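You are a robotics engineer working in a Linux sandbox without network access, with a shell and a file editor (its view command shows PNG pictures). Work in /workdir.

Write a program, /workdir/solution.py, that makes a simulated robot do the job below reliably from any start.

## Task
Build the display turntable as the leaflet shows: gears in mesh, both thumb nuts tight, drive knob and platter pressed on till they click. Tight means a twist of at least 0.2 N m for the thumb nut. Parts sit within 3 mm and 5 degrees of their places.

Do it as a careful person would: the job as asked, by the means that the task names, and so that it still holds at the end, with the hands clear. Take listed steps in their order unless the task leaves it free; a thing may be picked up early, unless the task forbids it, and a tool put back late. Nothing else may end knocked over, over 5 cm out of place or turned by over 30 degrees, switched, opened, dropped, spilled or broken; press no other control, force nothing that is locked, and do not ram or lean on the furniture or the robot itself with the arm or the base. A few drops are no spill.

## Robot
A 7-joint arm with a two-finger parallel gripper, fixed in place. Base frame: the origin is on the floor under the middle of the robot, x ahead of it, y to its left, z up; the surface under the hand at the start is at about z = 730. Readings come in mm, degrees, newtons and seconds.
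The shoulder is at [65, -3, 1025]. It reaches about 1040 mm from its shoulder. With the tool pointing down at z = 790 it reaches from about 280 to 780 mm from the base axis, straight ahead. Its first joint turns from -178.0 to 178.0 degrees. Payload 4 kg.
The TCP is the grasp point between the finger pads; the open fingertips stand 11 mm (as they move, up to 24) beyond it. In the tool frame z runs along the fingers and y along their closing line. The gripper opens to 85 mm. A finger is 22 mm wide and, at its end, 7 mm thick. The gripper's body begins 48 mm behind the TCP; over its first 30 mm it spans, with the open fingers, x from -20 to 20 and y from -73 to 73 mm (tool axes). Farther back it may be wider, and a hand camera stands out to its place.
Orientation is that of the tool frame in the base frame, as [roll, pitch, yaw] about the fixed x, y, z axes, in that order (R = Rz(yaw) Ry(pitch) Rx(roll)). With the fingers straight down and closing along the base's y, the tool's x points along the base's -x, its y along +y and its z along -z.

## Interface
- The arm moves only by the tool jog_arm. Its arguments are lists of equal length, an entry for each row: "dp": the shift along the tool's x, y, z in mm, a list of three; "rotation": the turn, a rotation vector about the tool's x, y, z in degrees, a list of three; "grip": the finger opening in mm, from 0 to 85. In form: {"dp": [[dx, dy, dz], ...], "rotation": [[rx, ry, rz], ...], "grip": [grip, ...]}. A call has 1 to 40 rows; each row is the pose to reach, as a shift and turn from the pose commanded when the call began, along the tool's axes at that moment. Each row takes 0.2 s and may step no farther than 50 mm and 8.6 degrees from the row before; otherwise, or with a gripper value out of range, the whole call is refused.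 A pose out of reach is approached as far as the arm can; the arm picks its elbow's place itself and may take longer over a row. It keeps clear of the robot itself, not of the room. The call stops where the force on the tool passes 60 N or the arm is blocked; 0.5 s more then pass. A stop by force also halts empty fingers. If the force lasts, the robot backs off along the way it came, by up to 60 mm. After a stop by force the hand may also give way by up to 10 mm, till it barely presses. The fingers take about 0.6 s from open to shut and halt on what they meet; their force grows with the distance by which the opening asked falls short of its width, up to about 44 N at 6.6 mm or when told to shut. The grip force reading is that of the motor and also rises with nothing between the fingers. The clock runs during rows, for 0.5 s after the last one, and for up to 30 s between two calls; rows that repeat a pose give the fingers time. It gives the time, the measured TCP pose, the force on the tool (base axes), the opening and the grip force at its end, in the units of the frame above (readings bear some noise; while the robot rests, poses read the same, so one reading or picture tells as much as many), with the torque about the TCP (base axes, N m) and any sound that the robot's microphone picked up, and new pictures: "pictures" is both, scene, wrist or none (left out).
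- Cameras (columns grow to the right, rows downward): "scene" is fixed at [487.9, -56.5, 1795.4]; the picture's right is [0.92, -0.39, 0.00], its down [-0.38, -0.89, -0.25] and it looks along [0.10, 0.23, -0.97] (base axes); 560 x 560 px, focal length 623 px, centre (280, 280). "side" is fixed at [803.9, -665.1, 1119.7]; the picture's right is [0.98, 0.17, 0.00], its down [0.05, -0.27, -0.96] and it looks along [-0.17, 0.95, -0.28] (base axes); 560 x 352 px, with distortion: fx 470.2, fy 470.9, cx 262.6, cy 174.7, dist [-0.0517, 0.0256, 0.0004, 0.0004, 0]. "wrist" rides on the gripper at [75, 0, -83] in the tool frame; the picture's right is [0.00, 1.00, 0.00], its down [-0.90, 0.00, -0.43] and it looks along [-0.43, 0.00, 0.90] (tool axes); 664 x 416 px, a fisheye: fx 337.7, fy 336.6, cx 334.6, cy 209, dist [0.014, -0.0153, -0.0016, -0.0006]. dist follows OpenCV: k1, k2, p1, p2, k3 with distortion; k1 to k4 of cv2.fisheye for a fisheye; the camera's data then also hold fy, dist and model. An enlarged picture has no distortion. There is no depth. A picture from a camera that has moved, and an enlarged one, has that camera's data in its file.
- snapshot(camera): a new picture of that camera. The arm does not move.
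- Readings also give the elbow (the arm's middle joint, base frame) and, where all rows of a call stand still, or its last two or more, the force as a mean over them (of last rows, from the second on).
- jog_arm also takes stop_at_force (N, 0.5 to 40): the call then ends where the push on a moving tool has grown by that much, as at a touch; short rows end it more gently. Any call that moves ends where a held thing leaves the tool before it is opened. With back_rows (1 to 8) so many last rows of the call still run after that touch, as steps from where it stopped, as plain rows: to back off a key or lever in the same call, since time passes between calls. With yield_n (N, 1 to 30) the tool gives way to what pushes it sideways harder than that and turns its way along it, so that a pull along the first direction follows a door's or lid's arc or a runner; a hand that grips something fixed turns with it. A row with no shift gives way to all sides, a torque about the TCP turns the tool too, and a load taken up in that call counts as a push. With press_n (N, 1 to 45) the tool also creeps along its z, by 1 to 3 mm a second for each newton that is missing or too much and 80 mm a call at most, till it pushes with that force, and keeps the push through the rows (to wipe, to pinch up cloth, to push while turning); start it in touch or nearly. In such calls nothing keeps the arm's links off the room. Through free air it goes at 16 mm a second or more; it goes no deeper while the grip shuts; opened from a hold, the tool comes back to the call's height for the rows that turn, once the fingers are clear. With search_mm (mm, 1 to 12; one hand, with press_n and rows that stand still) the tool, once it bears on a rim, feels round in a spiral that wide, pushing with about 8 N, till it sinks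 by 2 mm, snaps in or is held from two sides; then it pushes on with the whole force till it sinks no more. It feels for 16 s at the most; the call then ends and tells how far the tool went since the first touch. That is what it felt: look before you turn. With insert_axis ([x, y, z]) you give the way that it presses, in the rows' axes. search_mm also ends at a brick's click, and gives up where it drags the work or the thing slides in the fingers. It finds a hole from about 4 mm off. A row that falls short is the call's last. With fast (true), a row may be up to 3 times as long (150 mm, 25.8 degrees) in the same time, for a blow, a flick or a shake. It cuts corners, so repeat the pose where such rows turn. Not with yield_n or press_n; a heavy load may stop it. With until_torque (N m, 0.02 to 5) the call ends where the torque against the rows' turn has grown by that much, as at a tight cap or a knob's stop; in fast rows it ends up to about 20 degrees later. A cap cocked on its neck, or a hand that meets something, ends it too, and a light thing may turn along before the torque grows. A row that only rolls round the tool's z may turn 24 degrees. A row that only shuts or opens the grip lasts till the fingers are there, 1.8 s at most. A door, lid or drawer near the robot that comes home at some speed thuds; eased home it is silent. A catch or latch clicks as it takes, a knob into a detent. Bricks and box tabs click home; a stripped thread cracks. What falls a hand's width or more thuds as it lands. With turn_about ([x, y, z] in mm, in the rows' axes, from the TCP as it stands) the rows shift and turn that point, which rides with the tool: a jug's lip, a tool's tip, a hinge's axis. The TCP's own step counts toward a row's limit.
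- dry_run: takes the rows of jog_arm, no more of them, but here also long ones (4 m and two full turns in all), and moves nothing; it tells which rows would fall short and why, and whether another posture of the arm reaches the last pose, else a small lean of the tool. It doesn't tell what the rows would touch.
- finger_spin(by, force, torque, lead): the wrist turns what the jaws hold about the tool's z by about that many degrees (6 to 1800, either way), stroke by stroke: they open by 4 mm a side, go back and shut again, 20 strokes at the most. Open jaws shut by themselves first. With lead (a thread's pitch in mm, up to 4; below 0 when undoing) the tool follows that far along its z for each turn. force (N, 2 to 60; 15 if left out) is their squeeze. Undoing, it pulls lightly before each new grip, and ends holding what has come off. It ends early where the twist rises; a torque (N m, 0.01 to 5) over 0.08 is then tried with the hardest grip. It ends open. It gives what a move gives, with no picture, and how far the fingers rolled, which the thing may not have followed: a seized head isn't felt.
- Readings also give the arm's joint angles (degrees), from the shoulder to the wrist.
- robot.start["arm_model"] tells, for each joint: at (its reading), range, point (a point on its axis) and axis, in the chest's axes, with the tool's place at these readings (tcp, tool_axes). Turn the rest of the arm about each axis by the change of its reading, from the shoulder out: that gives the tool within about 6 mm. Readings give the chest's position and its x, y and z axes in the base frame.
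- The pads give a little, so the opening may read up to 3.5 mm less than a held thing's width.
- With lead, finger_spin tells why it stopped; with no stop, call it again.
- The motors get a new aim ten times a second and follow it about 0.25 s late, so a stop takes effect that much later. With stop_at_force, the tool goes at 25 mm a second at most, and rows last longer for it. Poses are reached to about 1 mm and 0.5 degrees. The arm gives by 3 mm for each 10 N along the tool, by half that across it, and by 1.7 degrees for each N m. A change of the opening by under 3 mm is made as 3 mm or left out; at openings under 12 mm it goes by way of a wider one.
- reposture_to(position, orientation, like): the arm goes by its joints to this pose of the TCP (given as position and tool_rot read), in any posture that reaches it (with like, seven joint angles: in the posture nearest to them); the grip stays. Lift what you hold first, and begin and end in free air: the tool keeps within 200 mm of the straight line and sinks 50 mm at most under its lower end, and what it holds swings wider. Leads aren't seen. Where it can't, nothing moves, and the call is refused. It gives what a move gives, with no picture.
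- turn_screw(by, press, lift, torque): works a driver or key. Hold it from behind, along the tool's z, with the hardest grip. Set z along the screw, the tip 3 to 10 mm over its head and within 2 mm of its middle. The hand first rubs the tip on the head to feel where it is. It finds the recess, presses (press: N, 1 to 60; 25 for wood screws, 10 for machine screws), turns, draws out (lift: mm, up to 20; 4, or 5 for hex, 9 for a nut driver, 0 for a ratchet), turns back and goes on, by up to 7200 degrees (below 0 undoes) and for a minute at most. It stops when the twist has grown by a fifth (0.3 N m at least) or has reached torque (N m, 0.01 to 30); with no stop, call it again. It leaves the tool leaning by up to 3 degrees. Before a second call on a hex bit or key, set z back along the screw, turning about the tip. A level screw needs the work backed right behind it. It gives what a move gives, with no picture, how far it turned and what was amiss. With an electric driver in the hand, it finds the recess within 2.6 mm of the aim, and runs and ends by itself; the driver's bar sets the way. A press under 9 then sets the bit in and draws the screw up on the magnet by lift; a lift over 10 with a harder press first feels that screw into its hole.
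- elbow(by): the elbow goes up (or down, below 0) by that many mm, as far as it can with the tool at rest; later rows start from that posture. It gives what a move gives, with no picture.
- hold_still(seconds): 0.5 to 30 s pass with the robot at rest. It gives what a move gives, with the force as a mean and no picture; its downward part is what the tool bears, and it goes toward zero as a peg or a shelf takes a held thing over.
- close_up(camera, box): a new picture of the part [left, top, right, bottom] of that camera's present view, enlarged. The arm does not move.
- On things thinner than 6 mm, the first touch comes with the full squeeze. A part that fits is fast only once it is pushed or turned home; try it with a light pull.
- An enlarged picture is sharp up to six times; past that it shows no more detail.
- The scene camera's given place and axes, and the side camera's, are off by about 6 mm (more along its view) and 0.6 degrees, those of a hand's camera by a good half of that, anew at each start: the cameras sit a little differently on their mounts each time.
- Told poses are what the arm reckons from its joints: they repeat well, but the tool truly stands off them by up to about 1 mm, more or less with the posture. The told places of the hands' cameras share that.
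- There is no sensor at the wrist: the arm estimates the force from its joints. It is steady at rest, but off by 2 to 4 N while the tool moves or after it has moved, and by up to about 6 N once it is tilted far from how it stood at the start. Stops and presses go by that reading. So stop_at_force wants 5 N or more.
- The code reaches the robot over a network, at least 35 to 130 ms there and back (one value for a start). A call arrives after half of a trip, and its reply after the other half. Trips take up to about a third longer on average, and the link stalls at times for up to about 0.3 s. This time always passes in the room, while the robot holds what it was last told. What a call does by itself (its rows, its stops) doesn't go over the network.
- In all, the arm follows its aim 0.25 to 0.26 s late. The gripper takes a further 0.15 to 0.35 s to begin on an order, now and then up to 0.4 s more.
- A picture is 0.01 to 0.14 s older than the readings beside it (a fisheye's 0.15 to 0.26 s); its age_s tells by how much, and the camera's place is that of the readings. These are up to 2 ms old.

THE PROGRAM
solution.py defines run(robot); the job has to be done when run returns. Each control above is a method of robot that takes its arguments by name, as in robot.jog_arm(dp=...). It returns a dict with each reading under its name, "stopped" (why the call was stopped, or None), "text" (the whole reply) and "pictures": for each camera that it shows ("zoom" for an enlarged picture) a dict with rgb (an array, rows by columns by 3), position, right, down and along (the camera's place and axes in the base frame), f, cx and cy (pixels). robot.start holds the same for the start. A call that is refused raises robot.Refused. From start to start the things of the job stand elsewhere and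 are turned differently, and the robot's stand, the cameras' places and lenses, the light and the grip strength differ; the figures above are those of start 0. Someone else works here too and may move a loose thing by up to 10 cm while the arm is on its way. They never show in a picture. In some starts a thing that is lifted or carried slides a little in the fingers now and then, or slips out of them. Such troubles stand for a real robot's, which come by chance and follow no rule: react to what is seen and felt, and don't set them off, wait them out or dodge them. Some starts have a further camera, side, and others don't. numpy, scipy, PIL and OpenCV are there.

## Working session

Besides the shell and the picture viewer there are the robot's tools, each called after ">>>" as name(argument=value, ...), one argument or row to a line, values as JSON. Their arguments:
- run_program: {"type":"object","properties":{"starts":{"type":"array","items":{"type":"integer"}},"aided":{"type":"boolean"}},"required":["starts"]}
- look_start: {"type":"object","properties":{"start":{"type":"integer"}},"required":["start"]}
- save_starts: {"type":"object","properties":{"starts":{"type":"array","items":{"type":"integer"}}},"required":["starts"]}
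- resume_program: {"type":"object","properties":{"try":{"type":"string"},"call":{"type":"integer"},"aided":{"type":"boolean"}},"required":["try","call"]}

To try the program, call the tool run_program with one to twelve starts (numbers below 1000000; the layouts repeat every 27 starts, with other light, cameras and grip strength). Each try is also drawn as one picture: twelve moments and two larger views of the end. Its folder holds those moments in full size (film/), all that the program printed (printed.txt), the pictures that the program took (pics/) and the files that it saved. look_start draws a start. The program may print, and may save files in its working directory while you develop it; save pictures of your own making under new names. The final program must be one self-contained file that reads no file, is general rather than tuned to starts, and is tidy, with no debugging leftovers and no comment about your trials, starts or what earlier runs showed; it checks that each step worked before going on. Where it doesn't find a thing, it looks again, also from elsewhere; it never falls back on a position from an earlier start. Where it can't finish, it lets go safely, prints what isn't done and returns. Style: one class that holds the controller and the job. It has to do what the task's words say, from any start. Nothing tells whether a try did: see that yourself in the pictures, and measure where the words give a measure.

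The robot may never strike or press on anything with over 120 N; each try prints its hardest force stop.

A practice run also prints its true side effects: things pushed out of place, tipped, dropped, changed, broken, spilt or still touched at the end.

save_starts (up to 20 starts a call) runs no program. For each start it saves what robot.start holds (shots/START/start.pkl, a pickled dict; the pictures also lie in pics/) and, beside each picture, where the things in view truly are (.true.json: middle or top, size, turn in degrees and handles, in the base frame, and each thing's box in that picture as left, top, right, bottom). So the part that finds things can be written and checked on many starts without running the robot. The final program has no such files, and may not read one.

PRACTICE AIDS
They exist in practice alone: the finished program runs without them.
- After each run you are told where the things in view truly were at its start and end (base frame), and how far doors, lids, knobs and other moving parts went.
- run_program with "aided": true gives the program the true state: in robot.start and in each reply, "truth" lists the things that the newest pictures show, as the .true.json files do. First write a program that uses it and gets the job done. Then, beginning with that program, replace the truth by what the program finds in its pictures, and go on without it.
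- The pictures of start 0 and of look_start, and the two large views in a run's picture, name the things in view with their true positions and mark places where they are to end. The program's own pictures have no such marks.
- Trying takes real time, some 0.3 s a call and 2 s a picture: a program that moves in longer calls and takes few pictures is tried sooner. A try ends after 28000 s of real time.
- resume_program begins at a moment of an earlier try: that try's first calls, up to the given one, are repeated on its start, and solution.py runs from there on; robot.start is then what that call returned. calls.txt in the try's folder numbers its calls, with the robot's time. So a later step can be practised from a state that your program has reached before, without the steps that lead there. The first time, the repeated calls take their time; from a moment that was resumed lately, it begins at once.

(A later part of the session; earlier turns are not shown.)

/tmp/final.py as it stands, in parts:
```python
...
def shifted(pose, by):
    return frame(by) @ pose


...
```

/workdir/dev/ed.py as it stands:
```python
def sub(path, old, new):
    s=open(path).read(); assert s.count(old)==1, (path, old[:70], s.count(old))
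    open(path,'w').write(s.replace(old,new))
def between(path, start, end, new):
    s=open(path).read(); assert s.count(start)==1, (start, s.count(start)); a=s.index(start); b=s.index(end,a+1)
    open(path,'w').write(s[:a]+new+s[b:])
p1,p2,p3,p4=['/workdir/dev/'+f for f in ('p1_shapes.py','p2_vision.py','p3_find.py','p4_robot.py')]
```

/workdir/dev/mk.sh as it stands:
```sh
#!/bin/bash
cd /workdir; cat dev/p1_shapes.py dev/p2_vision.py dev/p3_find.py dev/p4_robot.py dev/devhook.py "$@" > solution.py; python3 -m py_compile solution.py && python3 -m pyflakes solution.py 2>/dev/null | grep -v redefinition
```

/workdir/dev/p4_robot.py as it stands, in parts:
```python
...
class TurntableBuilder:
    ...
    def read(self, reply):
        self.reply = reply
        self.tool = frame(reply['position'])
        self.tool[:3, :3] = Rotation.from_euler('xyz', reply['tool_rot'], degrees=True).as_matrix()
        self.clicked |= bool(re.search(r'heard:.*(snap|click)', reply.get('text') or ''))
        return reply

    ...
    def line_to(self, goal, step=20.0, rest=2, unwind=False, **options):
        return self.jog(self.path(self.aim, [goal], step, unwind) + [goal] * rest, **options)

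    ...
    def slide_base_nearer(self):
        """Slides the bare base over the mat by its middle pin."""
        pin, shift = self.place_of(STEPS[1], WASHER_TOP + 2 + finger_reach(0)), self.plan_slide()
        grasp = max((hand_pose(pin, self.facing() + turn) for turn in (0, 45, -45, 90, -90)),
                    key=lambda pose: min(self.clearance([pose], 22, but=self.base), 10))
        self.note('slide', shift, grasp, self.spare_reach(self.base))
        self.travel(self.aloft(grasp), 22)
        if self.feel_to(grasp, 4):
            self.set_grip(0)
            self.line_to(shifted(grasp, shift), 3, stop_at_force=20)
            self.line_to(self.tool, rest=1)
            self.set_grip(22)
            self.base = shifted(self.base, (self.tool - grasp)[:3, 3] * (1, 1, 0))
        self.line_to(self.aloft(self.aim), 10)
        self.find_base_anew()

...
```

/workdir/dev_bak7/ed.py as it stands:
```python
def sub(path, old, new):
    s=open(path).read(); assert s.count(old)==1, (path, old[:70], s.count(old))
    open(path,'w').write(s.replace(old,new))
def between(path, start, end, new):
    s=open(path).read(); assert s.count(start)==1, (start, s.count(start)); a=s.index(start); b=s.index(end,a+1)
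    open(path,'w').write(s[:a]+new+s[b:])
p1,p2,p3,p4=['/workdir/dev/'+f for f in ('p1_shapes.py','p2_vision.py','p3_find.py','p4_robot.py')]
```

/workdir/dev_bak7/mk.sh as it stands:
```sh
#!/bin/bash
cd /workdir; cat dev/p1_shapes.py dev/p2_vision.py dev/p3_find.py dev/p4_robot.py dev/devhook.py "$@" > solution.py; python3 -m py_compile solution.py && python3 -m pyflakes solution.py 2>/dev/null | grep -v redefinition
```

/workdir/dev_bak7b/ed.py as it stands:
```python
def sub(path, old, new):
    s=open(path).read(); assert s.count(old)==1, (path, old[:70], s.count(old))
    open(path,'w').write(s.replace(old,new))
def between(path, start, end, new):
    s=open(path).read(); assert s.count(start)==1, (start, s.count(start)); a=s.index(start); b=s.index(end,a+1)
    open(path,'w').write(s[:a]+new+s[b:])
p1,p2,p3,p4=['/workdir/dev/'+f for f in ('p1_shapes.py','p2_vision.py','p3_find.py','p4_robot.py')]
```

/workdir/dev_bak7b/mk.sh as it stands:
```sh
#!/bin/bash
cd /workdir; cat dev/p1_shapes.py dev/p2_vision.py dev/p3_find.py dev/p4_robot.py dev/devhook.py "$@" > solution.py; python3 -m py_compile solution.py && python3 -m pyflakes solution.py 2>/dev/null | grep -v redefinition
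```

```bash
cd /workdir; grep -A14 "slide" runs/042_start74/log.txt | cut -c1-190; for r in 042_start101 041_start64; do echo == $r; n=$(grep -n "plan model mount" runs/$r/log.txt | head -1 | cut -d: -f1); tail -n +$n runs/$r/log.txt | cut -c1-230 | grep -v "glance 1"; done
```

```text
[43] slide [-34.0, 0.0, -0.0] (658.79 360.26 772.40 | yaw 46.66 tip -0.00 0.00) -16.15
  #44 jog_arm dp=12 grip=22.00 -> [658.3, 359.8, 821.0] F[1.5, -0.2, 2.3] Tz-0.01 w22.4 q[29, 68, -9, 32, 8, 80, 13] t73.0 
  #45 jog_arm dp=15 grip=22.00 stop_at_force=9 -> [658.6, 360.0, 771.9] F[1.2, 0.8, 3.2] Tz0.03 w22.4 q[29, 71, -8, 35, 8, 75, 13] t76.7 
  #46 jog_arm dp=3 grip=0.00 -> [658.6, 360.1, 772.1] F[1.3, 1.1, 3.4] Tz0.05 w6.0 q[29, 71, -8, 35, 8, 75, 13] t78.5 
  #47 jog_arm dp=14 grip=0.00 stop_at_force=20 -> [633.2, 355.4, 772.5] F[14.2, -0.5, 1.5] Tz-0.07 w6.0 q[29, 65, -8, 48, 9, 67, 10] t81.9 
  #48 jog_arm dp=2 grip=0.00 -> [633.2, 355.4, 772.5] F[2.0, 1.2, 1.8] Tz-0.07 w6.0 q[29, 65, -8, 48, 8, 67, 11] t82.9 
  #49 jog_arm dp=3 grip=22.00 -> [633.2, 355.4, 772.6] F[1.6, 1.4, 1.9] Tz-0.05 w22.0 q[29, 65, -8, 48, 8, 67, 11] t84.5 
  #50 jog_arm dp=9 grip=22.00 -> [633.0, 354.8, 834.4] F[0.9, 0.6, 1.5] Tz-0.13 w22.0 q[29, 61, -8, 44, 8, 74, 11] t87.0 
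  #51 jog_arm dp=6 grip=22.00 -> [636.7, 328.0, 902.8] F[0.3, 1.5, 2.4] Tz0.04 w22.0 q[27, 57, -9, 41, 8, 82, 14] t88.8 
[53] find base wrist <(651.19 342.20 732.30 | yaw -40.40 tip 0.09 0.01) sup 0.96 n 384>
[53] slide [-17.39, 4.64, -0.0] (634.81 356.13 772.40 | yaw 49.60 tip -0.00 0.00) 1.65
  #54 jog_arm dp=6 grip=22.00 -> [634.1, 355.5, 833.8] F[-0.1, 0.2, 2.6] Tz-0.04 w22.0 q[29, 62, -9, 42, 8, 76, 15] t92.7 
  #55 jog_arm dp=18 grip=22.00 stop_at_force=9 -> [635.0, 356.6, 772.6] F[-0.1, 0.5, 1.4] Tz0.14 w22.0 q[29, 66, -9, 45, 8, 69, 14] t96.9 
  #56 jog_arm dp=3 grip=0.00 -> [634.9, 356.8, 772.8] F[-0.4, 0.7, 1.5] Tz0.12 w6.0 q[29, 66, -9, 45, 8, 69, 14] t98.5 
  #57 jog_arm dp=9 grip=0.00 stop_at_force=20 -> [626.2, 356.0, 772.9] F[13.6, -0.3, 1.8] Tz-0.09 w6.0 q[29, 64, -8, 50, 9, 66, 12] t100.9 
  #58 jog_arm dp=2 grip=0.00 -> [626.3, 356.0, 772.9] F[2.5, 1.8, 2.3] Tz-0.05 w6.0 q[29, 64, -8, 50, 9, 66, 13] t101.9 
  #59 jog_arm dp=3 grip=22.00 -> [626.3, 356.0, 772.9] F[2.1, 1.8, 2.0] Tz-0.04 w22.0 q[29, 64, -8, 50, 9, 66, 13] t103.6 
  #60 jog_arm dp=9 grip=22.00 -> [627.2, 356.3, 835.4] F[0.5, 0.9, 0.9] Tz-0.19 w22.0 q[29, 61, -9, 46, 8, 73, 13] t106.0 
  #61 jog_arm dp=6 grip=22.00 -> [631.9, 329.2, 903.4] F[0.6, 1.5, 1.1] Tz-0.01 w22.0 q[27, 56, -9, 43, 8, 81, 16] t107.8 
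[63] find base wrist <(643.17 342.05 732.44 | yaw -39.63 tip 0.12 -0.03) sup 0.97 n 381>
[63] slide [-9.68, 2.52, -0.0] (626.61 355.76 772.40 | yaw 50.37 tip -0.00 0.00) 7.81
  #64 jog_arm dp=6 grip=22.00 -> [625.9, 355.4, 833.9] F[0.7, 0.7, 3.2] Tz0.04 w22.0 q[29, 61, -9, 45, 8, 75, 15] t111.5 
  #65 jog_arm dp=18 grip=22.00 stop_at_force=9 -> [627.2, 355.8, 772.4] F[1.3, 1.7, 2.1] Tz0.08 w22.0 q[29, 65, -9, 48, 8, 67, 15] t115.8 
  #66 jog_arm dp=3 grip=0.00 -> [626.8, 356.1, 772.5] F[1.1, 2.0, 2.6] Tz0.09 w6.0 q[29, 65, -9, 48, 8, 67, 15] t117.4 
  #67 jog_arm dp=6 grip=0.00 stop_at_force=20 -> [625.5, 355.9, 772.5] F[13.9, 0.2, 3.4] Tz0.03 w6.0 q[29, 64, -8, 51, 9, 65, 14] t119.2 
  #68 jog_arm dp=2 grip=0.00 -> [625.5, 355.9, 772.5] F[2.5, -0.7, 3.4] Tz0.02 w6.0 q[29, 64, -8, 50, 8, 65, 14] t120.2 
  #69 jog_arm dp=3 grip=22.00 -> [626.0, 356.3, 772.7] F[1.5, 0.8, 2.7] Tz0.07 w22.0 q[29, 64, -8, 50, 8, 65, 14] t122.1 
  #70 jog_arm dp=9 grip=22.00 -> [625.6, 355.7, 835.1] F[1.2, 0.7, 0.8] Tz-0.01 w22.0 q[29, 60, -9, 47, 8, 72, 14] t124.5 
  #71 jog_arm dp=6 grip=22.00 -> [631.8, 328.7, 903.0] F[0.7, 0.5, 1.9] Tz-0.09 w22.0 q[27, 56, -9, 43, 8, 81, 17] t126.3 
[73] find base wrist <(642.20 341.86 732.37 | yaw -39.47 tip 0.13 0.03) sup 0.95 n 381>
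[73] plan white gear (446.90 463.63 732.45 | yaw -42.46 tip 0.00 0.00) (446.90 463.63 766.54 | yaw 50.15 tip -0.00 -0.00) 0.00 39.74 34
  #74 jog_arm dp=10 grip=34.00 -> [447.0, 464.0, 847.0] F[1.0, 1.9, 2.8] Tz-0.02 w34.0 q[45, 51, -11, 66, 9, 64, -6] t130.7 
[75] part white gear <(447.86 464.02 732.25 | yaw -42.46 tip 0.00 0.00) sup 0.88 n 198> 1.00 1.00
  #77 jog_arm dp=3 grip=34.00 -> [447.8, 464.8, 799.4] F[0.5, 0.8, 3.3] Tz-0.04 w34.0 q[45, 54, -10, 68, 10, 58, -6] t135.7 
  #78 jog_arm dp=10 grip=34.00 stop_at_force=9 -> [448.0, 465.1, 767.0] F[0.7, 0.8, 2.0] Tz0.01 w34.0 q[45, 57, -10, 69, 10, 55, -7] t138.4 
== 042_start101
[383] plan model mount (925.73 253.64 732.12 | yaw -45.00 tip 0.00 0.00) (920.32 252.06 759.13 | yaw 16.33 tip -32.32 -9.47) 36.00 29.50 48
  #384 jog_arm dp=13 grip=48.00 -> [906.3, 247.0, 847.0] F[-1.5, 2.0, 0.0] Tz-0.11 w47.5 q[15, 70, -4, 34, 4, 41, -2] t1006.1 
[385] part model mount <(925.85 253.80 732.15 | yaw -45.00 tip 0.00 0.00) sup 1.00 n 106> 1.00 1.00
  #387 jog_arm dp=3 grip=48.00 -> [920.3, 252.8, 792.3] F[-2.1, 2.0, -0.1] Tz-0.27 w47.5 q[16, 77, -3, 27, 4, 40, -1] t1008.5 
  #388 jog_arm dp=10 grip=48.00 stop_at_force=9 -> [920.1, 252.6, 759.6] F[-2.2, 2.3, 0.1] Tz-0.38 w47.5 q[16, 80, -3, 27, 4, 37, -1] t1011.1 
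  #389 jog_arm dp=3 grip=0.00 -> [920.2, 252.5, 759.7] F[-3.0, 1.8, 0.6] Tz-0.34 w31.9 q[16, 80, -3, 27, 4, 37, -1] t1012.8 
  #390 jog_arm dp=8 grip=0.00 -> [905.8, 248.6, 848.4] F[-2.2, 1.6, -0.8] Tz-0.15 w31.9 q[16, 70, -3, 34, 4, 41, -2] t1015.0 
[391] held model mount <(911.52 249.97 820.89 | yaw -45.00 tip 0.00 -0.00) sup 0.95 n 96> (-11.37 0.32 25.73 | yaw 66.01 tip -33.60 0.08) (-11.47 0.02 25.71 | yaw 66.01 tip -33.60 0.08)
  #392 jog_arm dp=21 grip=0.00 -> [801.5, 200.3, 844.6] F[-2.4, 1.8, -0.9] Tz-0.03 w0.0 q[24, 54, 10, 71, 4, 23, -22] t1017.5 ['stopped in row 7: the held thing left the tool; the commanded pose is ']
[392] TROUBLE the model mount has slipped out of the fingers
  #393 jog_arm dp=3 grip=85.00 -> [801.7, 200.3, 844.8] F[-1.9, 2.0, -0.3] Tz-0.05 w85.1 q[24, 54, 11, 71, 5, 24, -22] t1019.3 
  #394 jog_arm dp=18 grip=85.00 -> [633.9, 296.0, 873.3] F[-2.0, 1.2, 0.4] Tz0.02 w85.1 q[24, 55, -8, 51, 7, 74, 18] t1023.5 
[395] part model mount <(667.33 325.73 784.26 | yaw -41.24 tip 0.00 0.00) sup 0.21 n 145> 1.00 0.21
  #396 jog_arm dp=12 grip=85.00 -> [673.4, 300.8, 896.1] F[-1.8, 1.6, -0.7] Tz0.11 w85.1 q[22, 62, -19, 32, 16, 87, 77] t1026.9 
[397] part model mount <(665.63 326.94 784.09 | yaw -41.24 tip 0.00 0.00) sup 0.25 n 145> 1.00 0.25
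  #398 jog_arm dp=18 grip=85.00 -> [756.5, 188.4, 906.7] F[-2.1, 2.5, -0.8] Tz-0.11 w85.1 q[14, 58, -4, 39, 3, 73, -1] t1031.5 
[399] candidate model mount <(699.41 270.75 731.86 | yaw -45.02 tip 2.89 -1.82) sup 0.61 n 61> 0.61
[400] part model mount <(700.39 270.78 731.94 | yaw -45.02 tip 0.00 0.00) sup 0.22 n 50> 0.54 0.22
  #407 jog_arm dp=14 grip=85.00 -> [777.0, 224.4, 831.9] F[-1.4, 2.8, -1.0] Tz0.01 w85.1 q[7, 64, -21, 43, 10, 60, 63] t1075.4 
[408] glance 2 <(816.47 250.81 752.63 | yaw 28.41 tip 26.88 -48.85) sup 0.88 n 318> [801.0, 279.0, 745.0] 103.32 0.94
[408] plan model mount (816.47 250.81 752.63 | yaw 28.41 tip 26.88 -48.85) (805.11 261.95 766.61 | yaw -62.82 tip -21.84 9.10) -84.00 13.89 48
  #409 jog_arm dp=27 grip=48.00 -> [798.0, 264.8, 853.7] F[-2.1, 1.8, -0.3] Tz-0.06 w48.3 q[32, 67, 22, 34, -2, 64, -86] t1090.2 
[410] part model mount <(816.75 250.84 751.74 | yaw 28.49 tip 26.98 -48.89) sup 0.80 n 174> 1.00 0.80
  #412 jog_arm dp=3 grip=48.00 -> [793.1, 266.8, 796.3] F[-0.6, 2.4, 0.1] Tz-0.17 w48.3 q[33, 70, 22, 39, -2, 57, -87] t1092.2 
  #413 jog_arm dp=10 grip=48.00 stop_at_force=9 -> [804.9, 262.1, 766.0] F[-2.2, 2.6, 2.0] Tz0.1 w48.3 q[32, 74, 21, 36, -3, 56, -87] t1094.9 
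  #414 jog_arm dp=3 grip=0.00 -> [804.9, 262.1, 766.4] F[-2.5, 2.9, 2.2] Tz0.08 w31.9 q[32, 74, 21, 36, -3, 56, -87] t1096.5 
  #415 jog_arm dp=8 grip=0.00 -> [799.2, 264.5, 853.9] F[-2.0, 1.4, -0.4] Tz-0.22 w31.9 q[32, 67, 21, 33, -2, 64, -86] t1098.8 
[416] held model mount <(810.71 253.08 839.11 | yaw 28.38 tip 26.90 -48.99) sup 0.97 n 119> (9.90 0.13 19.59 | yaw -91.74 tip 56.98 0.06) (9.95 -0.02 19.58 | yaw -91.86 tip 56.99 -0.11)
  #417 jog_arm dp=30 grip=0.00 -> [655.9, 208.4, 796.8] F[-2.2, 0.9, -1.7] Tz-0.05 w31.9 q[8, 57, -19, 65, 13, 57, 52] t1105.7 
  #418 jog_arm dp=19 grip=0.00 stop_at_force=9 -> [656.4, 207.6, 766.5] F[-4.7, 0.8, 3.4] Tz-0.02 w31.9 q[8, 59, -19, 66, 14, 54, 52] t1110.2 
[418] put down (659.09 219.12 748.01 | yaw 167.80 tip -12.18 -55.99)
  #419 jog_arm dp=2 grip=0.00 -> [656.5, 207.6, 766.5] F[-3.4, 1.2, 0.7] Tz-0.06 w31.9 q[8, 59, -19, 66, 14, 54, 52] t1111.2 
  #420 jog_arm dp=3 grip=48.00 -> [656.5, 207.6, 766.5] F[-4.8, 1.8, 0.7] Tz-0.12 w47.9 q[8, 59, -19, 66, 14, 54, 53] t1112.9 
  #421 jog_arm dp=5 grip=48.00 -> [656.3, 207.6, 834.1] F[-2.9, 3.6, -1.7] Tz-0.26 w47.9 q[8, 54, -20, 63, 13, 61, 53] t1114.5 
[421] plan model mount (659.09 219.12 748.01 | yaw 167.80 tip -12.18 -55.99) (654.37 197.41 756.47 | yaw 77.72 tip -9.82 -45.14) -36.00 19.42 48
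  #422 jog_arm dp=10 grip=48.00 -> [648.3, 168.2, 840.6] F[0.3, 1.9, -0.8] Tz0.14 w47.9 q[-36, 70, -55, 85, -5, 36, 92] t1117.3 
[423] part model mount <(654.81 211.55 751.16 | yaw 169.10 tip -11.22 -56.17) sup 0.35 n 158> 0.46 0.35
  #425 elbow by=300 -> [648.1, 168.0, 840.8] F[-0.4, 3.4, -2.6] Tz-0.02 w47.9 q[-7, 55, 1, 86, -68, 61, 134] t1121.6 ['out of reach, approached as far as the arm can: row 1']
  #426 jog_arm dp=19 grip=48.00 -> [645.2, 213.3, 912.0] F[-1.6, 0.9, 0.1] Tz-0.07 w47.9 q[36, 52, 40, 57, -32, 80, 17] t1126.0 
  #434 elbow by=300 -> [645.3, 213.8, 911.9] F[-2.6, 1.8, -1.3] Tz-0.03 w47.9 q[29, 50, 23, 56, -18, 77, 10] t1168.6 ['out of reach, approached as far as the arm can: row 1']
  #435 jog_arm dp=13 grip=48.00 -> [633.6, 134.9, 839.5] F[-1.9, 1.4, -0.5] Tz0.07 w47.9 q[10, 46, 2, 76, -13, 54, 77] t1171.8 
[436] glance 2 <(647.77 216.25 752.21 | yaw -5.94 tip 5.09 55.58) sup 0.92 n 319> [645.0, 184.0, 745.0] 103.07 1.00
[436] plan model mount (647.77 216.25 752.21 | yaw -5.94 tip 5.09 55.58) (645.81 194.83 757.50 | yaw 84.77 tip -4.29 -46.78) -48.00 18.02 48
  #437 jog_arm dp=11 grip=48.00 -> [642.1, 162.6, 841.3] F[-2.6, 1.8, -1.8] Tz-0.17 w47.9 q[-24, 61, -28, 80, -39, 53, 120] t1183.2 
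[438] part model mount <(647.60 216.18 752.26 | yaw -5.93 tip 5.07 55.52) sup 0.89 n 128> 0.92 0.89
  #440 jog_arm dp=4 grip=48.00 -> [643.6, 168.9, 776.2] F[-0.1, 2.1, -3.0] Tz0.13 w47.9 q[-23, 69, -28, 78, -40, 50, 126] t1185.7 
  #441 jog_arm dp=11 grip=48.00 stop_at_force=9 -> [646.2, 194.6, 757.8] F[-2.1, 1.0, -3.8] Tz0.08 w47.9 q[-21, 71, -28, 78, -41, 47, 126] t1188.5 
  #442 jog_arm dp=3 grip=0.00 -> [646.3, 194.5, 758.0] F[-2.8, 1.4, -3.9] Tz0.0 w31.9 q[-21, 71, -28, 78, -41, 47, 126] t1190.2 
  #443 jog_arm dp=8 grip=0.00 -> [642.7, 163.3, 841.0] F[-1.1, 2.0, -3.1] Tz-0.01 w0.0 q[-24, 62, -28, 79, -39, 54, 120] t1192.1 ['stopped in row 7: the held thing left the tool; the commanded pose is ']
[443] TROUBLE the model mount has slipped out of the fingers
  #444 jog_arm dp=3 grip=85.00 -> [642.7, 163.1, 841.0] F[-0.1, 2.0, -2.8] Tz0.1 w85.1 q[-24, 62, -28, 79, -39, 54, 120] t1193.9 
  #445 jog_arm dp=20 grip=85.00 -> [634.6, 296.0, 873.3] F[-0.9, 3.1, 0.1] Tz-0.06 w85.1 q[32, 55, 13, 51, -11, 75, 27] t1198.5 
[446] part model mount <(667.20 325.71 791.05 | yaw -41.24 tip 0.00 0.00) sup 0.26 n 151> 1.00 0.26
  #447 jog_arm dp=12 grip=85.00 -> [674.1, 300.5, 896.1] F[-1.0, 1.3, 0.6] Tz-0.06 w85.1 q[26, 61, 1, 33, -1, 86, 83] t1201.9 
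[448] part model mount <(668.18 324.24 781.98 | yaw -41.24 tip -2.49 2.30) sup 0.27 n 139> 1.00 0.27
  #449 jog_arm dp=17 grip=85.00 -> [628.1, 159.5, 912.1] F[-2.4, 3.4, -0.8] Tz0.04 w85.1 q[26, 45, 22, 66, -16, 72, 11] t1206.2 
  #457 jog_arm dp=14 grip=85.00 -> [713.7, 213.2, 869.0] F[-2.2, 1.6, -1.5] Tz-0.02 w85.1 q[14, 58, 2, 44, -11, 74, 71] t1247.9 
[458] glance 2 <(727.26 224.56 764.14 | yaw 48.00 tip -43.15 37.33) sup 0.51 n 278> [702.0, 246.0, 767.0] 84.76 0.46
  #459 jog_arm dp=23 grip=85.00 -> [663.9, 277.9, 862.2] F[-1.5, 2.6, -0.1] Tz-0.02 w85.1 q[42, 58, 35, 54, -22, 70, -55] t1261.0 
[460] glance 3 <(719.52 224.31 738.58 | yaw 43.97 tip -40.52 39.85) sup 0.51 n 257> [696.0, 247.0, 743.0] 82.72 0.48
  #461 elbow by=300 -> [663.5, 278.0, 862.1] F[-2.6, 1.8, 0.2] Tz0.06 w85.1 q[37, 56, 21, 54, -8, 68, -62] t1270.7 ['out of reach, approached as far as the arm can: row 1']
  #462 jog_arm dp=14 grip=85.00 -> [649.6, 228.5, 837.2] F[-0.6, 4.4, 0.8] Tz0.03 w85.1 q[21, 48, 0, 74, 0, 48, 0] t1274.1 
[463] glance 4 <(720.60 223.78 741.95 | yaw -134.80 tip -41.07 39.82) sup 0.55 n 266> [697.0, 247.0, 744.0] 86.74 0.46
  #464 jog_arm dp=14 grip=85.00 -> [678.4, 240.2, 936.4] F[-1.9, 3.6, 0.0] Tz-0.07 w85.1 q[10, 53, -19, 46, 7, 78, 62] t1285.3 
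[465] glance 2 <(723.46 318.33 812.85 | yaw -160.08 tip 39.99 38.57) sup 0.46 n 280> [700.0, 296.0, 805.0] 104.14 1.00
  #466 jog_arm dp=7 grip=85.00 -> [640.2, 137.2, 863.5] F[-2.4, 2.8, 0.6] Tz0.11 w85.1 q[6, 49, -16, 67, 13, 66, 65] t1295.2 
  #474 jog_arm dp=6 grip=85.00 -> [622.1, 145.0, 839.5] F[-2.0, 1.7, -1.2] Tz0.11 w85.1 q[-1, 47, -19, 78, 6, 52, 63] t1332.3 
[475] glance 2 <(629.55 226.13 752.79 | yaw 4.02 tip -4.60 55.55) sup 0.92 n 289> [632.0, 194.0, 745.0] 103.38 1.00
[475] plan model mount (629.55 226.13 752.79 | yaw 4.02 tip -4.60 55.55) (631.33 204.67 757.95 | yaw 94.73 tip 3.89 -46.99) -48.00 17.90 48
  #476 jog_arm dp=12 grip=48.00 -> [633.9, 173.0, 841.8] F[0.4, 1.3, -2.4] Tz0.19 w48.3 q[-29, 71, -49, 70, -10, 59, 105] t1343.4 
[477] part model mount <(629.06 225.82 752.44 | yaw 3.95 tip -4.53 55.55) sup 0.91 n 128> 0.92 0.91
  #479 jog_arm dp=4 grip=48.00 -> [632.6, 178.4, 775.8] F[0.0, 2.6, -1.6] Tz0.34 w48.3 q[-28, 78, -48, 69, -8, 55, 108] t1345.7 
  #480 jog_arm dp=11 grip=48.00 stop_at_force=9 -> [630.4, 204.8, 757.8] F[-1.6, 1.1, -2.1] Tz0.17 w48.3 q[-26, 80, -48, 70, -9, 52, 108] t1348.5 
  #481 jog_arm dp=3 grip=0.00 -> [630.4, 204.8, 758.1] F[-0.2, 2.6, -2.1] Tz0.35 w31.5 q[-26, 80, -48, 70, -9, 52, 109] t1350.2 
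  #482 jog_arm dp=8 grip=0.00 -> [632.9, 172.9, 841.6] F[-1.0, 2.7, -3.1] Tz-0.08 w31.5 q[-29, 71, -49, 71, -10, 58, 105] t1352.4 
[483] held model mount <(630.39 194.07 835.11 | yaw 4.28 tip -4.89 55.52) sup 0.99 n 94> (6.86 -0.77 21.19 | yaw 87.70 tip 42.77 -0.29) (7.34 0.02 20.53 | yaw 87.99 tip 42.66 0.11)
  #484 elbow by=300 -> [632.6, 173.3, 841.3] F[-0.9, 2.3, -3.4] Tz0.05 w31.5 q[-12, 61, -9, 72, -49, 71, 129] t1355.1 ['out of reach, approached as far as the arm can: row 1']
  #485 jog_arm dp=33 grip=0.00 -> [655.5, 174.3, 784.5] F[-1.2, 4.6, -2.2] Tz0.32 w31.5 q[7, 69, 23, 54, -59, 86, -48] t1362.3 
  #486 jog_arm dp=19 grip=0.00 stop_at_force=9 -> [655.2, 174.8, 756.4] F[-3.2, 1.5, 5.2] Tz0.36 w31.5 q[6, 72, 22, 54, -59, 85, -47] t1366.8 
[486] put down (653.19 183.50 735.98 | yaw -159.10 tip -2.27 6.38)
  #487 jog_arm dp=2 grip=0.00 -> [655.2, 174.9, 756.5] F[-0.2, 2.9, -0.9] Tz0.39 w31.5 q[7, 72, 22, 54, -59, 85, -47] t1367.8 
  #488 jog_arm dp=3 grip=48.00 -> [655.2, 174.9, 756.5] F[-0.3, 2.4, -1.3] Tz0.34 w47.5 q[7, 72, 22, 54, -59, 85, -47] t1369.5 
  #489 jog_arm dp=6 grip=48.00 -> [655.7, 174.6, 833.5] F[-2.8, 2.7, -2.0] Tz-0.12 w47.5 q[7, 65, 24, 54, -58, 90, -51] t1371.3 
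[489] plan model mount (653.19 183.50 731.95 | yaw -159.10 tip 0.00 -0.00) (653.19 183.50 759.66 | yaw 17.20 tip -0.00 -0.00) 0.00 36.92 48
  #490 jog_arm dp=22 grip=48.00 -> [653.7, 183.8, 839.3] F[-1.7, 1.2, 0.1] Tz0.0 w47.5 q[29, 54, 27, 62, -23, 68, 14] t1376.4 
[491] part model mount <(652.17 182.88 731.70 | yaw -159.10 tip 0.00 0.00) sup 0.88 n 184> 1.00 0.88
  #493 jog_arm dp=3 grip=48.00 -> [652.1, 182.8, 791.8] F[-2.8, 2.8, -0.1] Tz-0.11 w47.5 q[29, 58, 27, 65, -25, 63, 15] t1378.7 
  #494 jog_arm dp=10 grip=48.00 stop_at_force=9 -> [651.7, 183.1, 759.2] F[-1.7, 2.5, -0.4] Tz0.06 w47.5 q[29, 60, 26, 66, -26, 60, 16] t1381.3 
  #495 jog_arm dp=3 grip=0.00 -> [651.7, 183.3, 759.5] F[-1.3, 2.1, -0.1] Tz-0.02 w31.5 q[29, 60, 26, 66, -26, 60, 16] t1383.0 
  #496 jog_arm dp=8 grip=0.00 -> [652.2, 182.7, 839.7] F[-2.1, 3.7, -1.5] Tz0.11 w31.5 q[29, 54, 28, 62, -24, 69, 14] t1385.2 
[497] held model mount <(652.76 183.07 812.38 | yaw -159.10 tip 0.07 0.12) sup 0.87 n 165> (0.78 -0.24 27.32 | yaw 176.00 tip 0.20 -0.00) (0.43 -0.00 27.80 | yaw 176.00 tip 0.20 -0.00)
  #498 jog_arm dp=11 grip=0.00 -> [628.1, 288.0, 847.5] F[-1.2, 3.6, -1.2] Tz-0.11 w31.5 q[35, 56, 20, 56, -18, 72, 31] t1388.3 
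[499] held model mount <(628.00 288.53 820.00 | yaw -127.50 tip 0.36 -0.05) sup 0.93 n 165> (0.53 -0.28 27.50 | yaw 176.00 tip 0.20 -0.00) (0.78 -0.24 27.32 | yaw 176.00 tip 0.20 -0.00)
[500] base <(641.48 348.74 731.95 | yaw -41.21 tip 0.00 0.00) sup 0.82 n 475>
  #501 jog_arm dp=3 grip=0.00 -> [662.5, 329.2, 838.7] F[-2.4, 0.7, -1.3] Tz-0.06 w31.5 q[34, 65, 20, 37, -18, 81, 26] t1390.3 
  #502 jog_arm dp=4 grip=0.00 -> [662.7, 329.4, 833.7] F[-3.0, 1.3, 0.1] Tz0.03 w31.5 q[34, 65, 20, 37, -18, 80, 27] t1391.8 
[503] held model mount <(662.93 329.71 806.33 | yaw -127.00 tip 0.06 0.22) sup 0.88 n 152> (0.57 -0.08 27.36 | yaw 176.00 tip 0.20 -0.00) (0.53 -0.28 27.50 | yaw 176.00 tip 0.20 -0.00)
[503] hover (28.68 -0.19 74.39 | yaw -85.79 tip -0.10 0.20)
  #504 jog_arm dp=3 grip=0.00 -> [662.7, 329.4, 833.6] F[-3.1, 1.2, 0.1] Tz0.02 w31.5 q[34, 65, 20, 37, -18, 80, 27] t1393.5 
  #505 jog_arm dp=19 grip=0.00 stop_at_force=9 -> [663.2, 329.1, 811.4] F[-3.6, 1.5, 1.4] Tz0.21 w31.5 q[34, 66, 20, 39, -18, 77, 27] t1398.0 
[505] down (29.30 -0.09 52.09 | yaw -85.79 tip -0.20 0.20)
  #506 jog_arm dp=2 grip=0.00 -> [663.2, 329.1, 811.4] F[-3.0, 2.0, -1.2] Tz0.22 w31.5 q[34, 66, 20, 39, -18, 78, 27] t1399.1 
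  #507 jog_arm dp=3 grip=41.00 -> [663.2, 329.1, 811.4] F[-3.1, 2.0, -1.6] Tz0.21 w40.7 q[34, 66, 20, 39, -18, 78, 27] t1400.7 
  #508 jog_arm dp=2 grip=41.00 -> [662.9, 329.1, 841.1] F[-2.5, 1.6, -0.6] Tz0.01 w40.7 q[34, 65, 20, 36, -18, 81, 27] t1401.9 
  #509 jog_arm dp=8 grip=41.00 -> [633.4, 296.1, 884.7] F[-1.1, 3.7, -1.3] Tz0.04 w40.7 q[36, 55, 22, 51, -18, 77, 31] t1404.2 
[510] part model mount <(663.24 329.58 783.92 | yaw -41.21 tip 0.00 0.00) sup 0.98 n 136> 1.00 0.98
  #511 jog_arm dp=1 grip=41.00 -> [633.5, 296.0, 884.4] F[-1.2, 3.7, -1.3] Tz0.03 w40.7 q[36, 55, 22, 51, -18, 77, 31] t1405.3 
  #512 jog_arm dp=6 grip=41.00 -> [549.3, 261.3, 931.7] F[-1.9, 1.6, 0.0] Tz-0.08 w40.7 q[42, 40, 26, 73, -18, 71, 17] t1407.4 
== 041_start64
[319] plan model mount (727.70 17.50 732.04 | yaw -45.00 tip 0.00 0.00) (727.70 17.50 759.75 | yaw 1.48 tip -0.00 -0.00) 0.00 41.20 48
  #320 jog_arm dp=13 grip=48.00 -> [727.3, 17.4, 839.4] F[1.3, 0.9, 0.1] Tz-0.21 w47.6 q[1, 60, -1, 45, 1, 74, 0] t922.9 
[321] part model mount <(727.56 17.49 732.14 | yaw -45.00 tip 0.00 0.00) sup 0.93 n 183> 1.00 0.93
  #323 jog_arm dp=3 grip=48.00 -> [728.1, 17.5, 792.1] F[-0.1, -0.3, 0.9] Tz-0.24 w47.6 q[1, 63, -1, 48, 1, 69, 0] t925.4 
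  #324 jog_arm dp=10 grip=48.00 stop_at_force=9 -> [728.0, 17.6, 759.8] F[-1.8, -0.9, 1.0] Tz-0.17 w47.6 q[1, 66, -1, 49, 1, 66, 0] t928.0 
  #325 jog_arm dp=3 grip=0.00 -> [728.1, 17.6, 759.9] F[-1.7, -1.0, 0.8] Tz-0.26 w31.6 q[1, 66, -1, 49, 1, 66, 0] t929.5 
  #326 jog_arm dp=8 grip=0.00 -> [727.9, 17.8, 839.5] F[-0.6, 0.7, -1.1] Tz-0.21 w31.6 q[1, 60, -1, 45, 1, 75, 0] t931.7 
[327] held model mount <(727.30 17.52 811.92 | yaw -45.00 tip 0.00 -0.10) sup 0.95 n 151> (-0.56 0.26 27.58 | yaw 46.40 tip 0.10 -0.10) (-0.49 -0.02 27.76 | yaw 46.40 tip 0.10 -0.10)
  #328 jog_arm dp=23 grip=0.00 -> [614.4, 124.4, 845.0] F[-1.1, -0.7, 0.3] Tz-0.27 w0.0 q[9, 46, -8, 76, 7, 58, 4] t934.5 ['stopped in row 10: the held thing left the tool; the commanded pose is']
[328] TROUBLE the model mount has slipped out of the fingers
  #329 jog_arm dp=3 grip=85.00 -> [614.7, 124.7, 844.8] F[-0.2, -0.6, -1.0] Tz-0.31 w85.2 q[9, 46, -8, 76, 7, 58, 4] t936.4 
  #330 jog_arm dp=11 grip=85.00 -> [487.7, 258.3, 873.4] F[-0.2, -3.3, 0.5] Tz-0.28 w85.2 q[22, 37, -14, 90, 10, 55, 5] t939.2 
[331] part model mount <(523.75 286.78 800.47 | yaw 134.66 tip 0.00 0.00) sup 0.25 n 161> 1.00 0.25
  #332 jog_arm dp=12 grip=85.00 -> [528.0, 260.0, 896.7] F[-3.3, -1.2, -0.6] Tz-0.23 w85.2 q[12, 42, -30, 80, 21, 64, 60] t942.5 
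[333] part model mount <(523.89 284.64 783.72 | yaw 134.67 tip -1.88 2.71) sup 0.29 n 141> 1.00 0.29
  #334 jog_arm dp=17 grip=85.00 -> [599.8, 121.2, 912.1] F[-1.8, -0.5, -0.4] Tz-0.23 w85.2 q[9, 40, -6, 75, 4, 66, -3] t946.7 
  #342 jog_arm dp=12 grip=85.00 -> [607.6, 0.5, 834.2] F[0.1, -0.8, -0.2] Tz-0.27 w85.2 q[-19, 45, -24, 86, 10, 48, 60] t1001.5 
[343] glance 2 <(630.20 80.33 751.71 | yaw -1.05 tip 0.60 55.82) sup 0.92 n 308> [630.0, 48.0, 744.0] 103.01 1.00
[343] plan model mount (630.20 80.33 751.71 | yaw -1.05 tip 0.60 55.82) (629.97 58.83 757.01 | yaw 89.39 tip -0.50 -46.94) -48.00 17.39 48
  #344 jog_arm dp=14 grip=48.00 -> [629.1, 27.4, 841.1] F[0.4, -0.6, 2.2] Tz-0.03 w48.4 q[-44, 74, -53, 68, -3, 67, 106] t1016.2 
[345] part model mount <(629.62 80.67 751.91 | yaw -0.99 tip 0.54 55.80) sup 0.97 n 130> 0.90 0.97
  #347 jog_arm dp=4 grip=48.00 -> [628.7, 33.1, 775.0] F[-1.8, -2.2, 2.2] Tz-0.32 w48.4 q[-43, 80, -51, 67, -1, 63, 109] t1018.7 
  #348 jog_arm dp=11 grip=48.00 stop_at_force=9 -> [629.1, 59.5, 756.6] F[0.3, -1.9, 2.7] Tz0.14 w48.4 q[-41, 81, -51, 69, -1, 59, 109] t1021.5 
  #349 jog_arm dp=3 grip=0.00 -> [629.2, 59.1, 757.5] F[0.6, -1.8, 1.6] Tz0.07 w32.0 q[-41, 81, -51, 69, -1, 59, 109] t1023.0 
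  #350 jog_arm dp=8 grip=0.00 -> [629.0, 27.8, 841.3] F[-0.3, -1.6, -1.7] Tz-0.19 w32.0 q[-44, 74, -53, 68, -3, 67, 106] t1025.2 
[351] held model mount <(629.50 49.14 835.61 | yaw -0.91 tip 0.45 55.81) sup 0.97 n 86> (7.62 0.31 20.74 | yaw 88.68 tip 42.68 -0.03) (7.83 0.01 20.86 | yaw 88.74 tip 42.73 0.05)
  #352 elbow by=300 -> [629.0, 27.8, 841.2] F[-0.3, -2.0, 1.3] Tz-0.23 w32.0 q[-24, 62, -5, 68, -47, 79, 132] t1028.0 ['out of reach, approached as far as the arm can: row 1']
  #353 jog_arm dp=34 grip=0.00 -> [640.6, 21.8, 839.7] F[-0.7, -1.8, 1.7] Tz-0.16 w0.0 q[-20, 62, 3, 66, -51, 83, 98] t1029.7 ['stopped in row 6: the held thing left the tool; the commanded pose is ']
[353] TROUBLE the model mount has slipped out of the fingers
  #354 jog_arm dp=3 grip=85.00 -> [640.6, 21.7, 846.4] F[1.3, -0.8, 0.5] Tz0.08 w85.2 q[-20, 62, 3, 66, -51, 83, 97] t1030.9 
  #355 jog_arm dp=16 grip=85.00 -> [488.2, 258.5, 873.3] F[-1.2, -1.8, 0.1] Tz-0.25 w85.2 q[47, 37, 26, 91, -19, 56, 30] t1034.6 
[356] part model mount <(523.18 286.69 791.48 | yaw 134.66 tip 0.00 0.00) sup 0.25 n 154> 1.00 0.25
  #357 jog_arm dp=12 grip=85.00 -> [527.5, 260.3, 896.3] F[-0.8, -0.8, 1.1] Tz-0.29 w85.2 q[36, 38, 11, 81, -8, 61, 82] t1037.9 
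[358] part model mount <(522.23 287.24 789.69 | yaw 134.66 tip -1.84 1.97) sup 0.30 n 164> 1.00 0.30
  #359 jog_arm dp=18 grip=85.00 -> [625.2, 20.9, 912.0] F[-0.8, -0.1, 0.5] Tz-0.24 w85.2 q[21, 44, 37, 73, -26, 72, 19] t1042.3 
[360] candidate model mount <(540.80 228.31 732.71 | yaw -45.00 tip 0.92 0.68) sup 0.56 n 130> 0.56
[361] part model mount <(543.47 225.44 732.74 | yaw -45.00 tip 0.92 0.68) sup 0.29 n 131> 0.83 0.29
  #367 elbow by=300 -> [625.3, 21.0, 912.2] F[-2.0, -1.0, 0.7] Tz-0.45 w85.2 q[11, 41, 17, 72, -12, 68, 9] t1085.3 ['out of reach, approached as far as the arm can: row 1']
  #368 jog_arm dp=14 grip=85.00 -> [599.0, -7.8, 840.1] F[-1.2, -2.8, 1.1] Tz-0.37 w85.2 q[-10, 41, -6, 88, -7, 48, 74] t1088.7 
[369] glance 2 <(635.39 66.08 753.74 | yaw -25.49 tip 23.99 50.25) sup 0.92 n 290> [622.0, 37.0, 746.0] 103.62 1.00
[369] plan model mount (635.39 66.08 753.74 | yaw -25.49 tip 23.99 50.25) (626.10 46.63 758.81 | yaw 64.48 tip -20.37 -42.67) -48.00 18.08 48
  #370 jog_arm dp=10 grip=48.00 -> [612.5, 17.5, 842.2] F[-1.2, -3.1, 0.2] Tz-0.05 w48.0 q[-51, 61, -44, 97, -32, 36, 118] t1102.7 
[371] part model mount <(634.98 66.13 752.10 | yaw -25.44 tip 23.98 50.37) sup 0.98 n 130> 0.94 0.98
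  #373 jog_arm dp=4 grip=48.00 -> [614.8, 23.1, 774.9] F[-1.5, -1.4, 0.7] Tz-0.08 w48.0 q[-50, 70, -43, 96, -30, 30, 122] t1105.2 
  #374 jog_arm dp=10 grip=48.00 stop_at_force=9 -> [625.8, 46.4, 757.3] F[-0.4, -2.2, -0.6] Tz-0.01 w48.0 q[-48, 73, -44, 95, -30, 27, 122] t1107.7 
  #375 jog_arm dp=3 grip=0.00 -> [625.8, 46.5, 757.2] F[-1.1, -1.7, 0.0] Tz-0.16 w31.6 q[-48, 73, -44, 95, -30, 27, 122] t1109.8 
  #376 jog_arm dp=8 grip=0.00 -> [612.3, 18.1, 840.9] F[0.1, -1.3, 1.0] Tz0.02 w31.6 q[-51, 61, -44, 97, -32, 35, 118] t1112.0 
[377] held model mount <(622.13 37.85 835.40 | yaw -25.52 tip 24.08 50.37) sup 0.99 n 84> (8.15 0.34 21.22 | yaw 90.28 tip 42.57 0.07) (8.26 -0.00 20.68 | yaw 90.22 tip 42.69 -0.01)
  #378 elbow by=300 -> [612.4, 18.3, 841.2] F[-1.7, -1.4, 0.0] Tz-0.32 w31.6 q[-30, 52, -6, 98, -67, 56, 142] t1114.5 ['out of reach, approached as far as the arm can: row 1']
  #379 jog_arm dp=32 grip=0.00 -> [689.4, 0.0, 785.0] F[-0.3, -0.4, 0.6] Tz-0.11 w31.6 q[-9, 70, 25, 52, -60, 87, -49] t1121.5 
  #380 jog_arm dp=18 grip=0.00 stop_at_force=9 -> [690.4, -0.1, 756.7] F[-2.5, -1.4, 6.1] Tz-0.17 w31.6 q[-9, 73, 24, 51, -60, 86, -48] t1125.6 
[380] put down (689.95 7.67 735.34 | yaw -179.32 tip -0.13 6.96)
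  #381 jog_arm dp=2 grip=0.00 -> [690.4, 0.0, 756.8] F[-0.9, -1.3, 1.9] Tz-0.17 w31.6 q[-9, 73, 24, 51, -60, 86, -48] t1126.6 
  #382 jog_arm dp=3 grip=48.00 -> [690.4, 0.0, 756.8] F[-1.0, -1.2, 1.5] Tz-0.18 w48.8 q[-9, 73, 24, 51, -60, 86, -48] t1128.2 
  #383 jog_arm dp=6 grip=48.00 -> [690.5, -0.8, 834.5] F[-0.5, -0.1, 0.2] Tz-0.19 w48.8 q[-9, 66, 26, 51, -60, 91, -52] t1129.9 
[383] plan model mount (689.95 7.67 732.20 | yaw -179.32 tip 0.00 -0.00) (689.95 7.67 759.91 | yaw 0.68 tip -0.00 -0.00) 0.00 41.36 48
  #384 jog_arm dp=22 grip=48.00 -> [690.3, 7.7, 840.3] F[-1.0, -0.3, 0.3] Tz-0.46 w48.8 q[13, 56, 30, 59, -26, 71, 15] t1134.9 
[385] part model mount <(690.82 7.64 732.23 | yaw -179.32 tip 0.00 0.00) sup 0.93 n 184> 1.00 0.93
  #387 jog_arm dp=3 grip=48.00 -> [691.1, 7.0, 792.3] F[-0.6, -1.1, 0.2] Tz-0.31 w48.8 q[13, 60, 30, 61, -28, 66, 16] t1137.5 
  #388 jog_arm dp=10 grip=48.00 stop_at_force=9 -> [691.1, 7.1, 760.3] F[-1.0, -0.5, 2.2] Tz-0.16 w48.8 q[13, 62, 29, 62, -29, 62, 17] t1140.1 
  #389 jog_arm dp=3 grip=0.00 -> [691.3, 7.1, 760.5] F[-1.8, -0.6, 1.4] Tz-0.06 w31.6 q[13, 62, 29, 62, -29, 62, 17] t1141.6 
  #390 jog_arm dp=8 grip=0.00 -> [691.1, 7.8, 840.2] F[-1.9, -0.8, -1.1] Tz-0.15 w31.6 q[13, 56, 30, 59, -26, 71, 15] t1143.8 
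[391] held model mount <(690.63 7.93 811.88 | yaw -179.42 tip -0.00 -0.00) sup 0.95 n 153> (-0.32 -0.13 28.32 | yaw -179.78 tip 0.30 0.00) (-0.33 0.00 28.27 | yaw -179.78 tip 0.30 0.00)
  #392 jog_arm dp=22 grip=0.00 -> [482.1, 251.2, 849.5] F[-1.5, -0.6, -0.4] Tz-0.51 w31.6 q[44, 38, 21, 94, -16, 52, 28] t1149.0 
[393] held model mount <(481.58 250.91 821.44 | yaw -135.52 tip 0.35 -0.36) sup 0.93 n 154> (-0.43 0.09 28.06 | yaw -179.78 tip 0.30 0.00) (-0.32 -0.13 28.32 | yaw -179.78 tip 0.30 0.00)
[394] base <(540.43 268.91 732.20 | yaw 134.60 tip 0.00 0.00) sup 0.87 n 480>
  #395 jog_arm dp=3 grip=0.00 -> [519.6, 289.6, 840.1] F[-1.2, -1.5, -1.2] Tz-0.36 w31.6 q[44, 44, 20, 83, -17, 56, 26] t1150.7 
  #396 jog_arm dp=4 grip=0.00 -> [519.8, 289.7, 834.4] F[-1.4, -1.4, 1.1] Tz-0.33 w31.6 q[44, 44, 20, 83, -17, 56, 26] t1152.1 
[397] held model mount <(519.88 289.46 806.23 | yaw -135.52 tip -0.07 -0.07) sup 0.93 n 151> (-0.02 0.23 28.17 | yaw -179.78 tip 0.30 0.00) (-0.43 0.09 28.06 | yaw -179.78 tip 0.30 0.00)
[397] hover (29.06 0.20 74.03 | yaw 89.89 tip -0.00 0.10)
  #398 jog_arm dp=3 grip=0.00 -> [519.8, 289.7, 834.4] F[-1.3, -1.4, 1.1] Tz-0.33 w31.6 q[44, 44, 20, 83, -17, 56, 26] t1153.4 
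  #399 jog_arm dp=19 grip=0.00 stop_at_force=9 -> [519.8, 290.0, 812.5] F[-0.2, -1.0, 3.5] Tz-0.19 w31.6 q[44, 46, 21, 84, -18, 53, 27] t1157.8 
[399] down (29.18 -0.06 52.14 | yaw 89.89 tip 0.20 0.20)
  #400 jog_arm dp=2 grip=0.00 -> [519.9, 290.1, 812.5] F[-0.3, -1.6, 1.0] Tz-0.19 w31.6 q[44, 46, 21, 84, -18, 53, 26] t1158.8 
  #401 jog_arm dp=3 grip=41.00 -> [519.8, 290.1, 812.5] F[-0.7, -1.2, 0.4] Tz-0.29 w40.8 q[44, 46, 21, 84, -18, 53, 26] t1160.3 
  #402 jog_arm dp=2 grip=41.00 -> [519.6, 289.9, 843.4] F[-0.8, 0.1, -0.5] Tz-0.31 w40.8 q[45, 44, 22, 83, -17, 57, 25] t1161.3 
  #403 jog_arm dp=8 grip=41.00 -> [487.6, 258.1, 885.1] F[-0.8, -0.8, -0.4] Tz-0.43 w40.8 q[45, 36, 22, 90, -14, 57, 26] t1163.5 
[404] part model mount <(520.09 289.34 784.26 | yaw 134.60 tip 0.00 0.00) sup 0.97 n 136> 1.00 0.97
  #405 jog_arm dp=1 grip=41.00 -> [487.6, 258.1, 885.0] F[-0.7, -0.8, -0.4] Tz-0.43 w40.8 q[45, 36, 22, 90, -14, 57, 26] t1164.5 
  #406 jog_arm dp=6 grip=41.00 -> [480.9, 191.3, 931.9] F[-1.0, -1.2, -0.7] Tz-0.51 w40.8 q[43, 28, 28, 94, -15, 61, 20] t1166.3 
```

```bash
cd /workdir/dev; python3 - <<'E'
from ed import *
sub(p4,"""            self.line_to(shifted(grasp, shift), 3, stop_at_force=20)
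""","""            for _ in range(2):
                self.line_to(shifted(self.aim, (shift + (grasp - self.tool)[:3, 3]) * (1, 1, 0)), 3, stop_at_force=30)
""")
E
cd ..; dev/mk.sh; cat > dev/sum.py <<'E'
"""sum.py RUNNUMBER: troubles of each start"""
import sys,glob,re
for d in sorted(glob.glob(f'/workdir/runs/{sys.argv[1]}_*')):
    L=open(d+'/log.txt').read()
    print(d[14:], re.findall(r' t([\d.]+)',L)[-1], 'twists',re.findall(r'twist (\S+) ',L), [m for m in re.findall(r'\[(\d+)\] TROUBLE (.*)',L)], 'pushes',L.count('plan push'),'searched',L.count('down searched'))
E
python3 dev/sum.py 041
```

```text
041_start1084 987.5 twists ['at', '0.40', 'at', '0.30'] [('138', 'the fingers have not closed on the spacer')] pushes 0 searched 0
041_start1090 970.8 twists ['at', '0.29', 'at', '0.40'] [('226', 'the fingers have not closed on the thumb nut')] pushes 0 searched 1
041_start1112 949.6 twists ['at', '0.42', 'at', '0.35'] [] pushes 0 searched 1
041_start47 410.4 twists [] [('134', 'the place of the spacer is out of reach'), ('148', 'the place of the spacer is out of reach'), ('162', 'the place of the spacer is out of reach'), ('176', 'the place of the spacer is out of reach'), ('190', 'the place of the spacer is out of reach'), ('204', 'the place of the spacer is out of reach'), ('218', 'the place of the spacer is out of reach')] pushes 0 searched 0
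041_start48 1137.4 twists ['at', '0.55', 'at', '0.39'] [('112', 'the red gear has slipped out of the fingers'), ('280', 'the fingers have not closed on the thumb nut')] pushes 0 searched 1
041_start49 916.6 twists ['at', '0.27', 'at', '0.52'] [] pushes 0 searched 0
041_start50 1596.7 twists ['at', '0.30', 'at', '0.37'] [('193', 'the thumb nut has slipped out of the fingers')] pushes 0 searched 0
041_start51 1036.7 twists ['at', '0.48', 'at', '0.47'] [] pushes 0 searched 3
041_start52 1102.1 twists ['at', '0.35', 'at', '0.49'] [('149', 'the spacer has slipped out of the fingers'), ('323', 'the platter has slipped out of the fingers')] pushes 0 searched 1
041_start53 899.9 twists ['at', '0.28', 'at', '0.33'] [] pushes 0 searched 1
041_start64 1166.3 twists ['at', '0.43', 'at', '0.39'] [('283', 'the platter has slipped out of the fingers'), ('328', 'the model mount has slipped out of the fingers'), ('353', 'the model mount has slipped out of the fingers')] pushes 0 searched 1
041_start65 957.0 twists ['at', '0.51', 'at', '0.45'] [] pushes 0 searched 1
```

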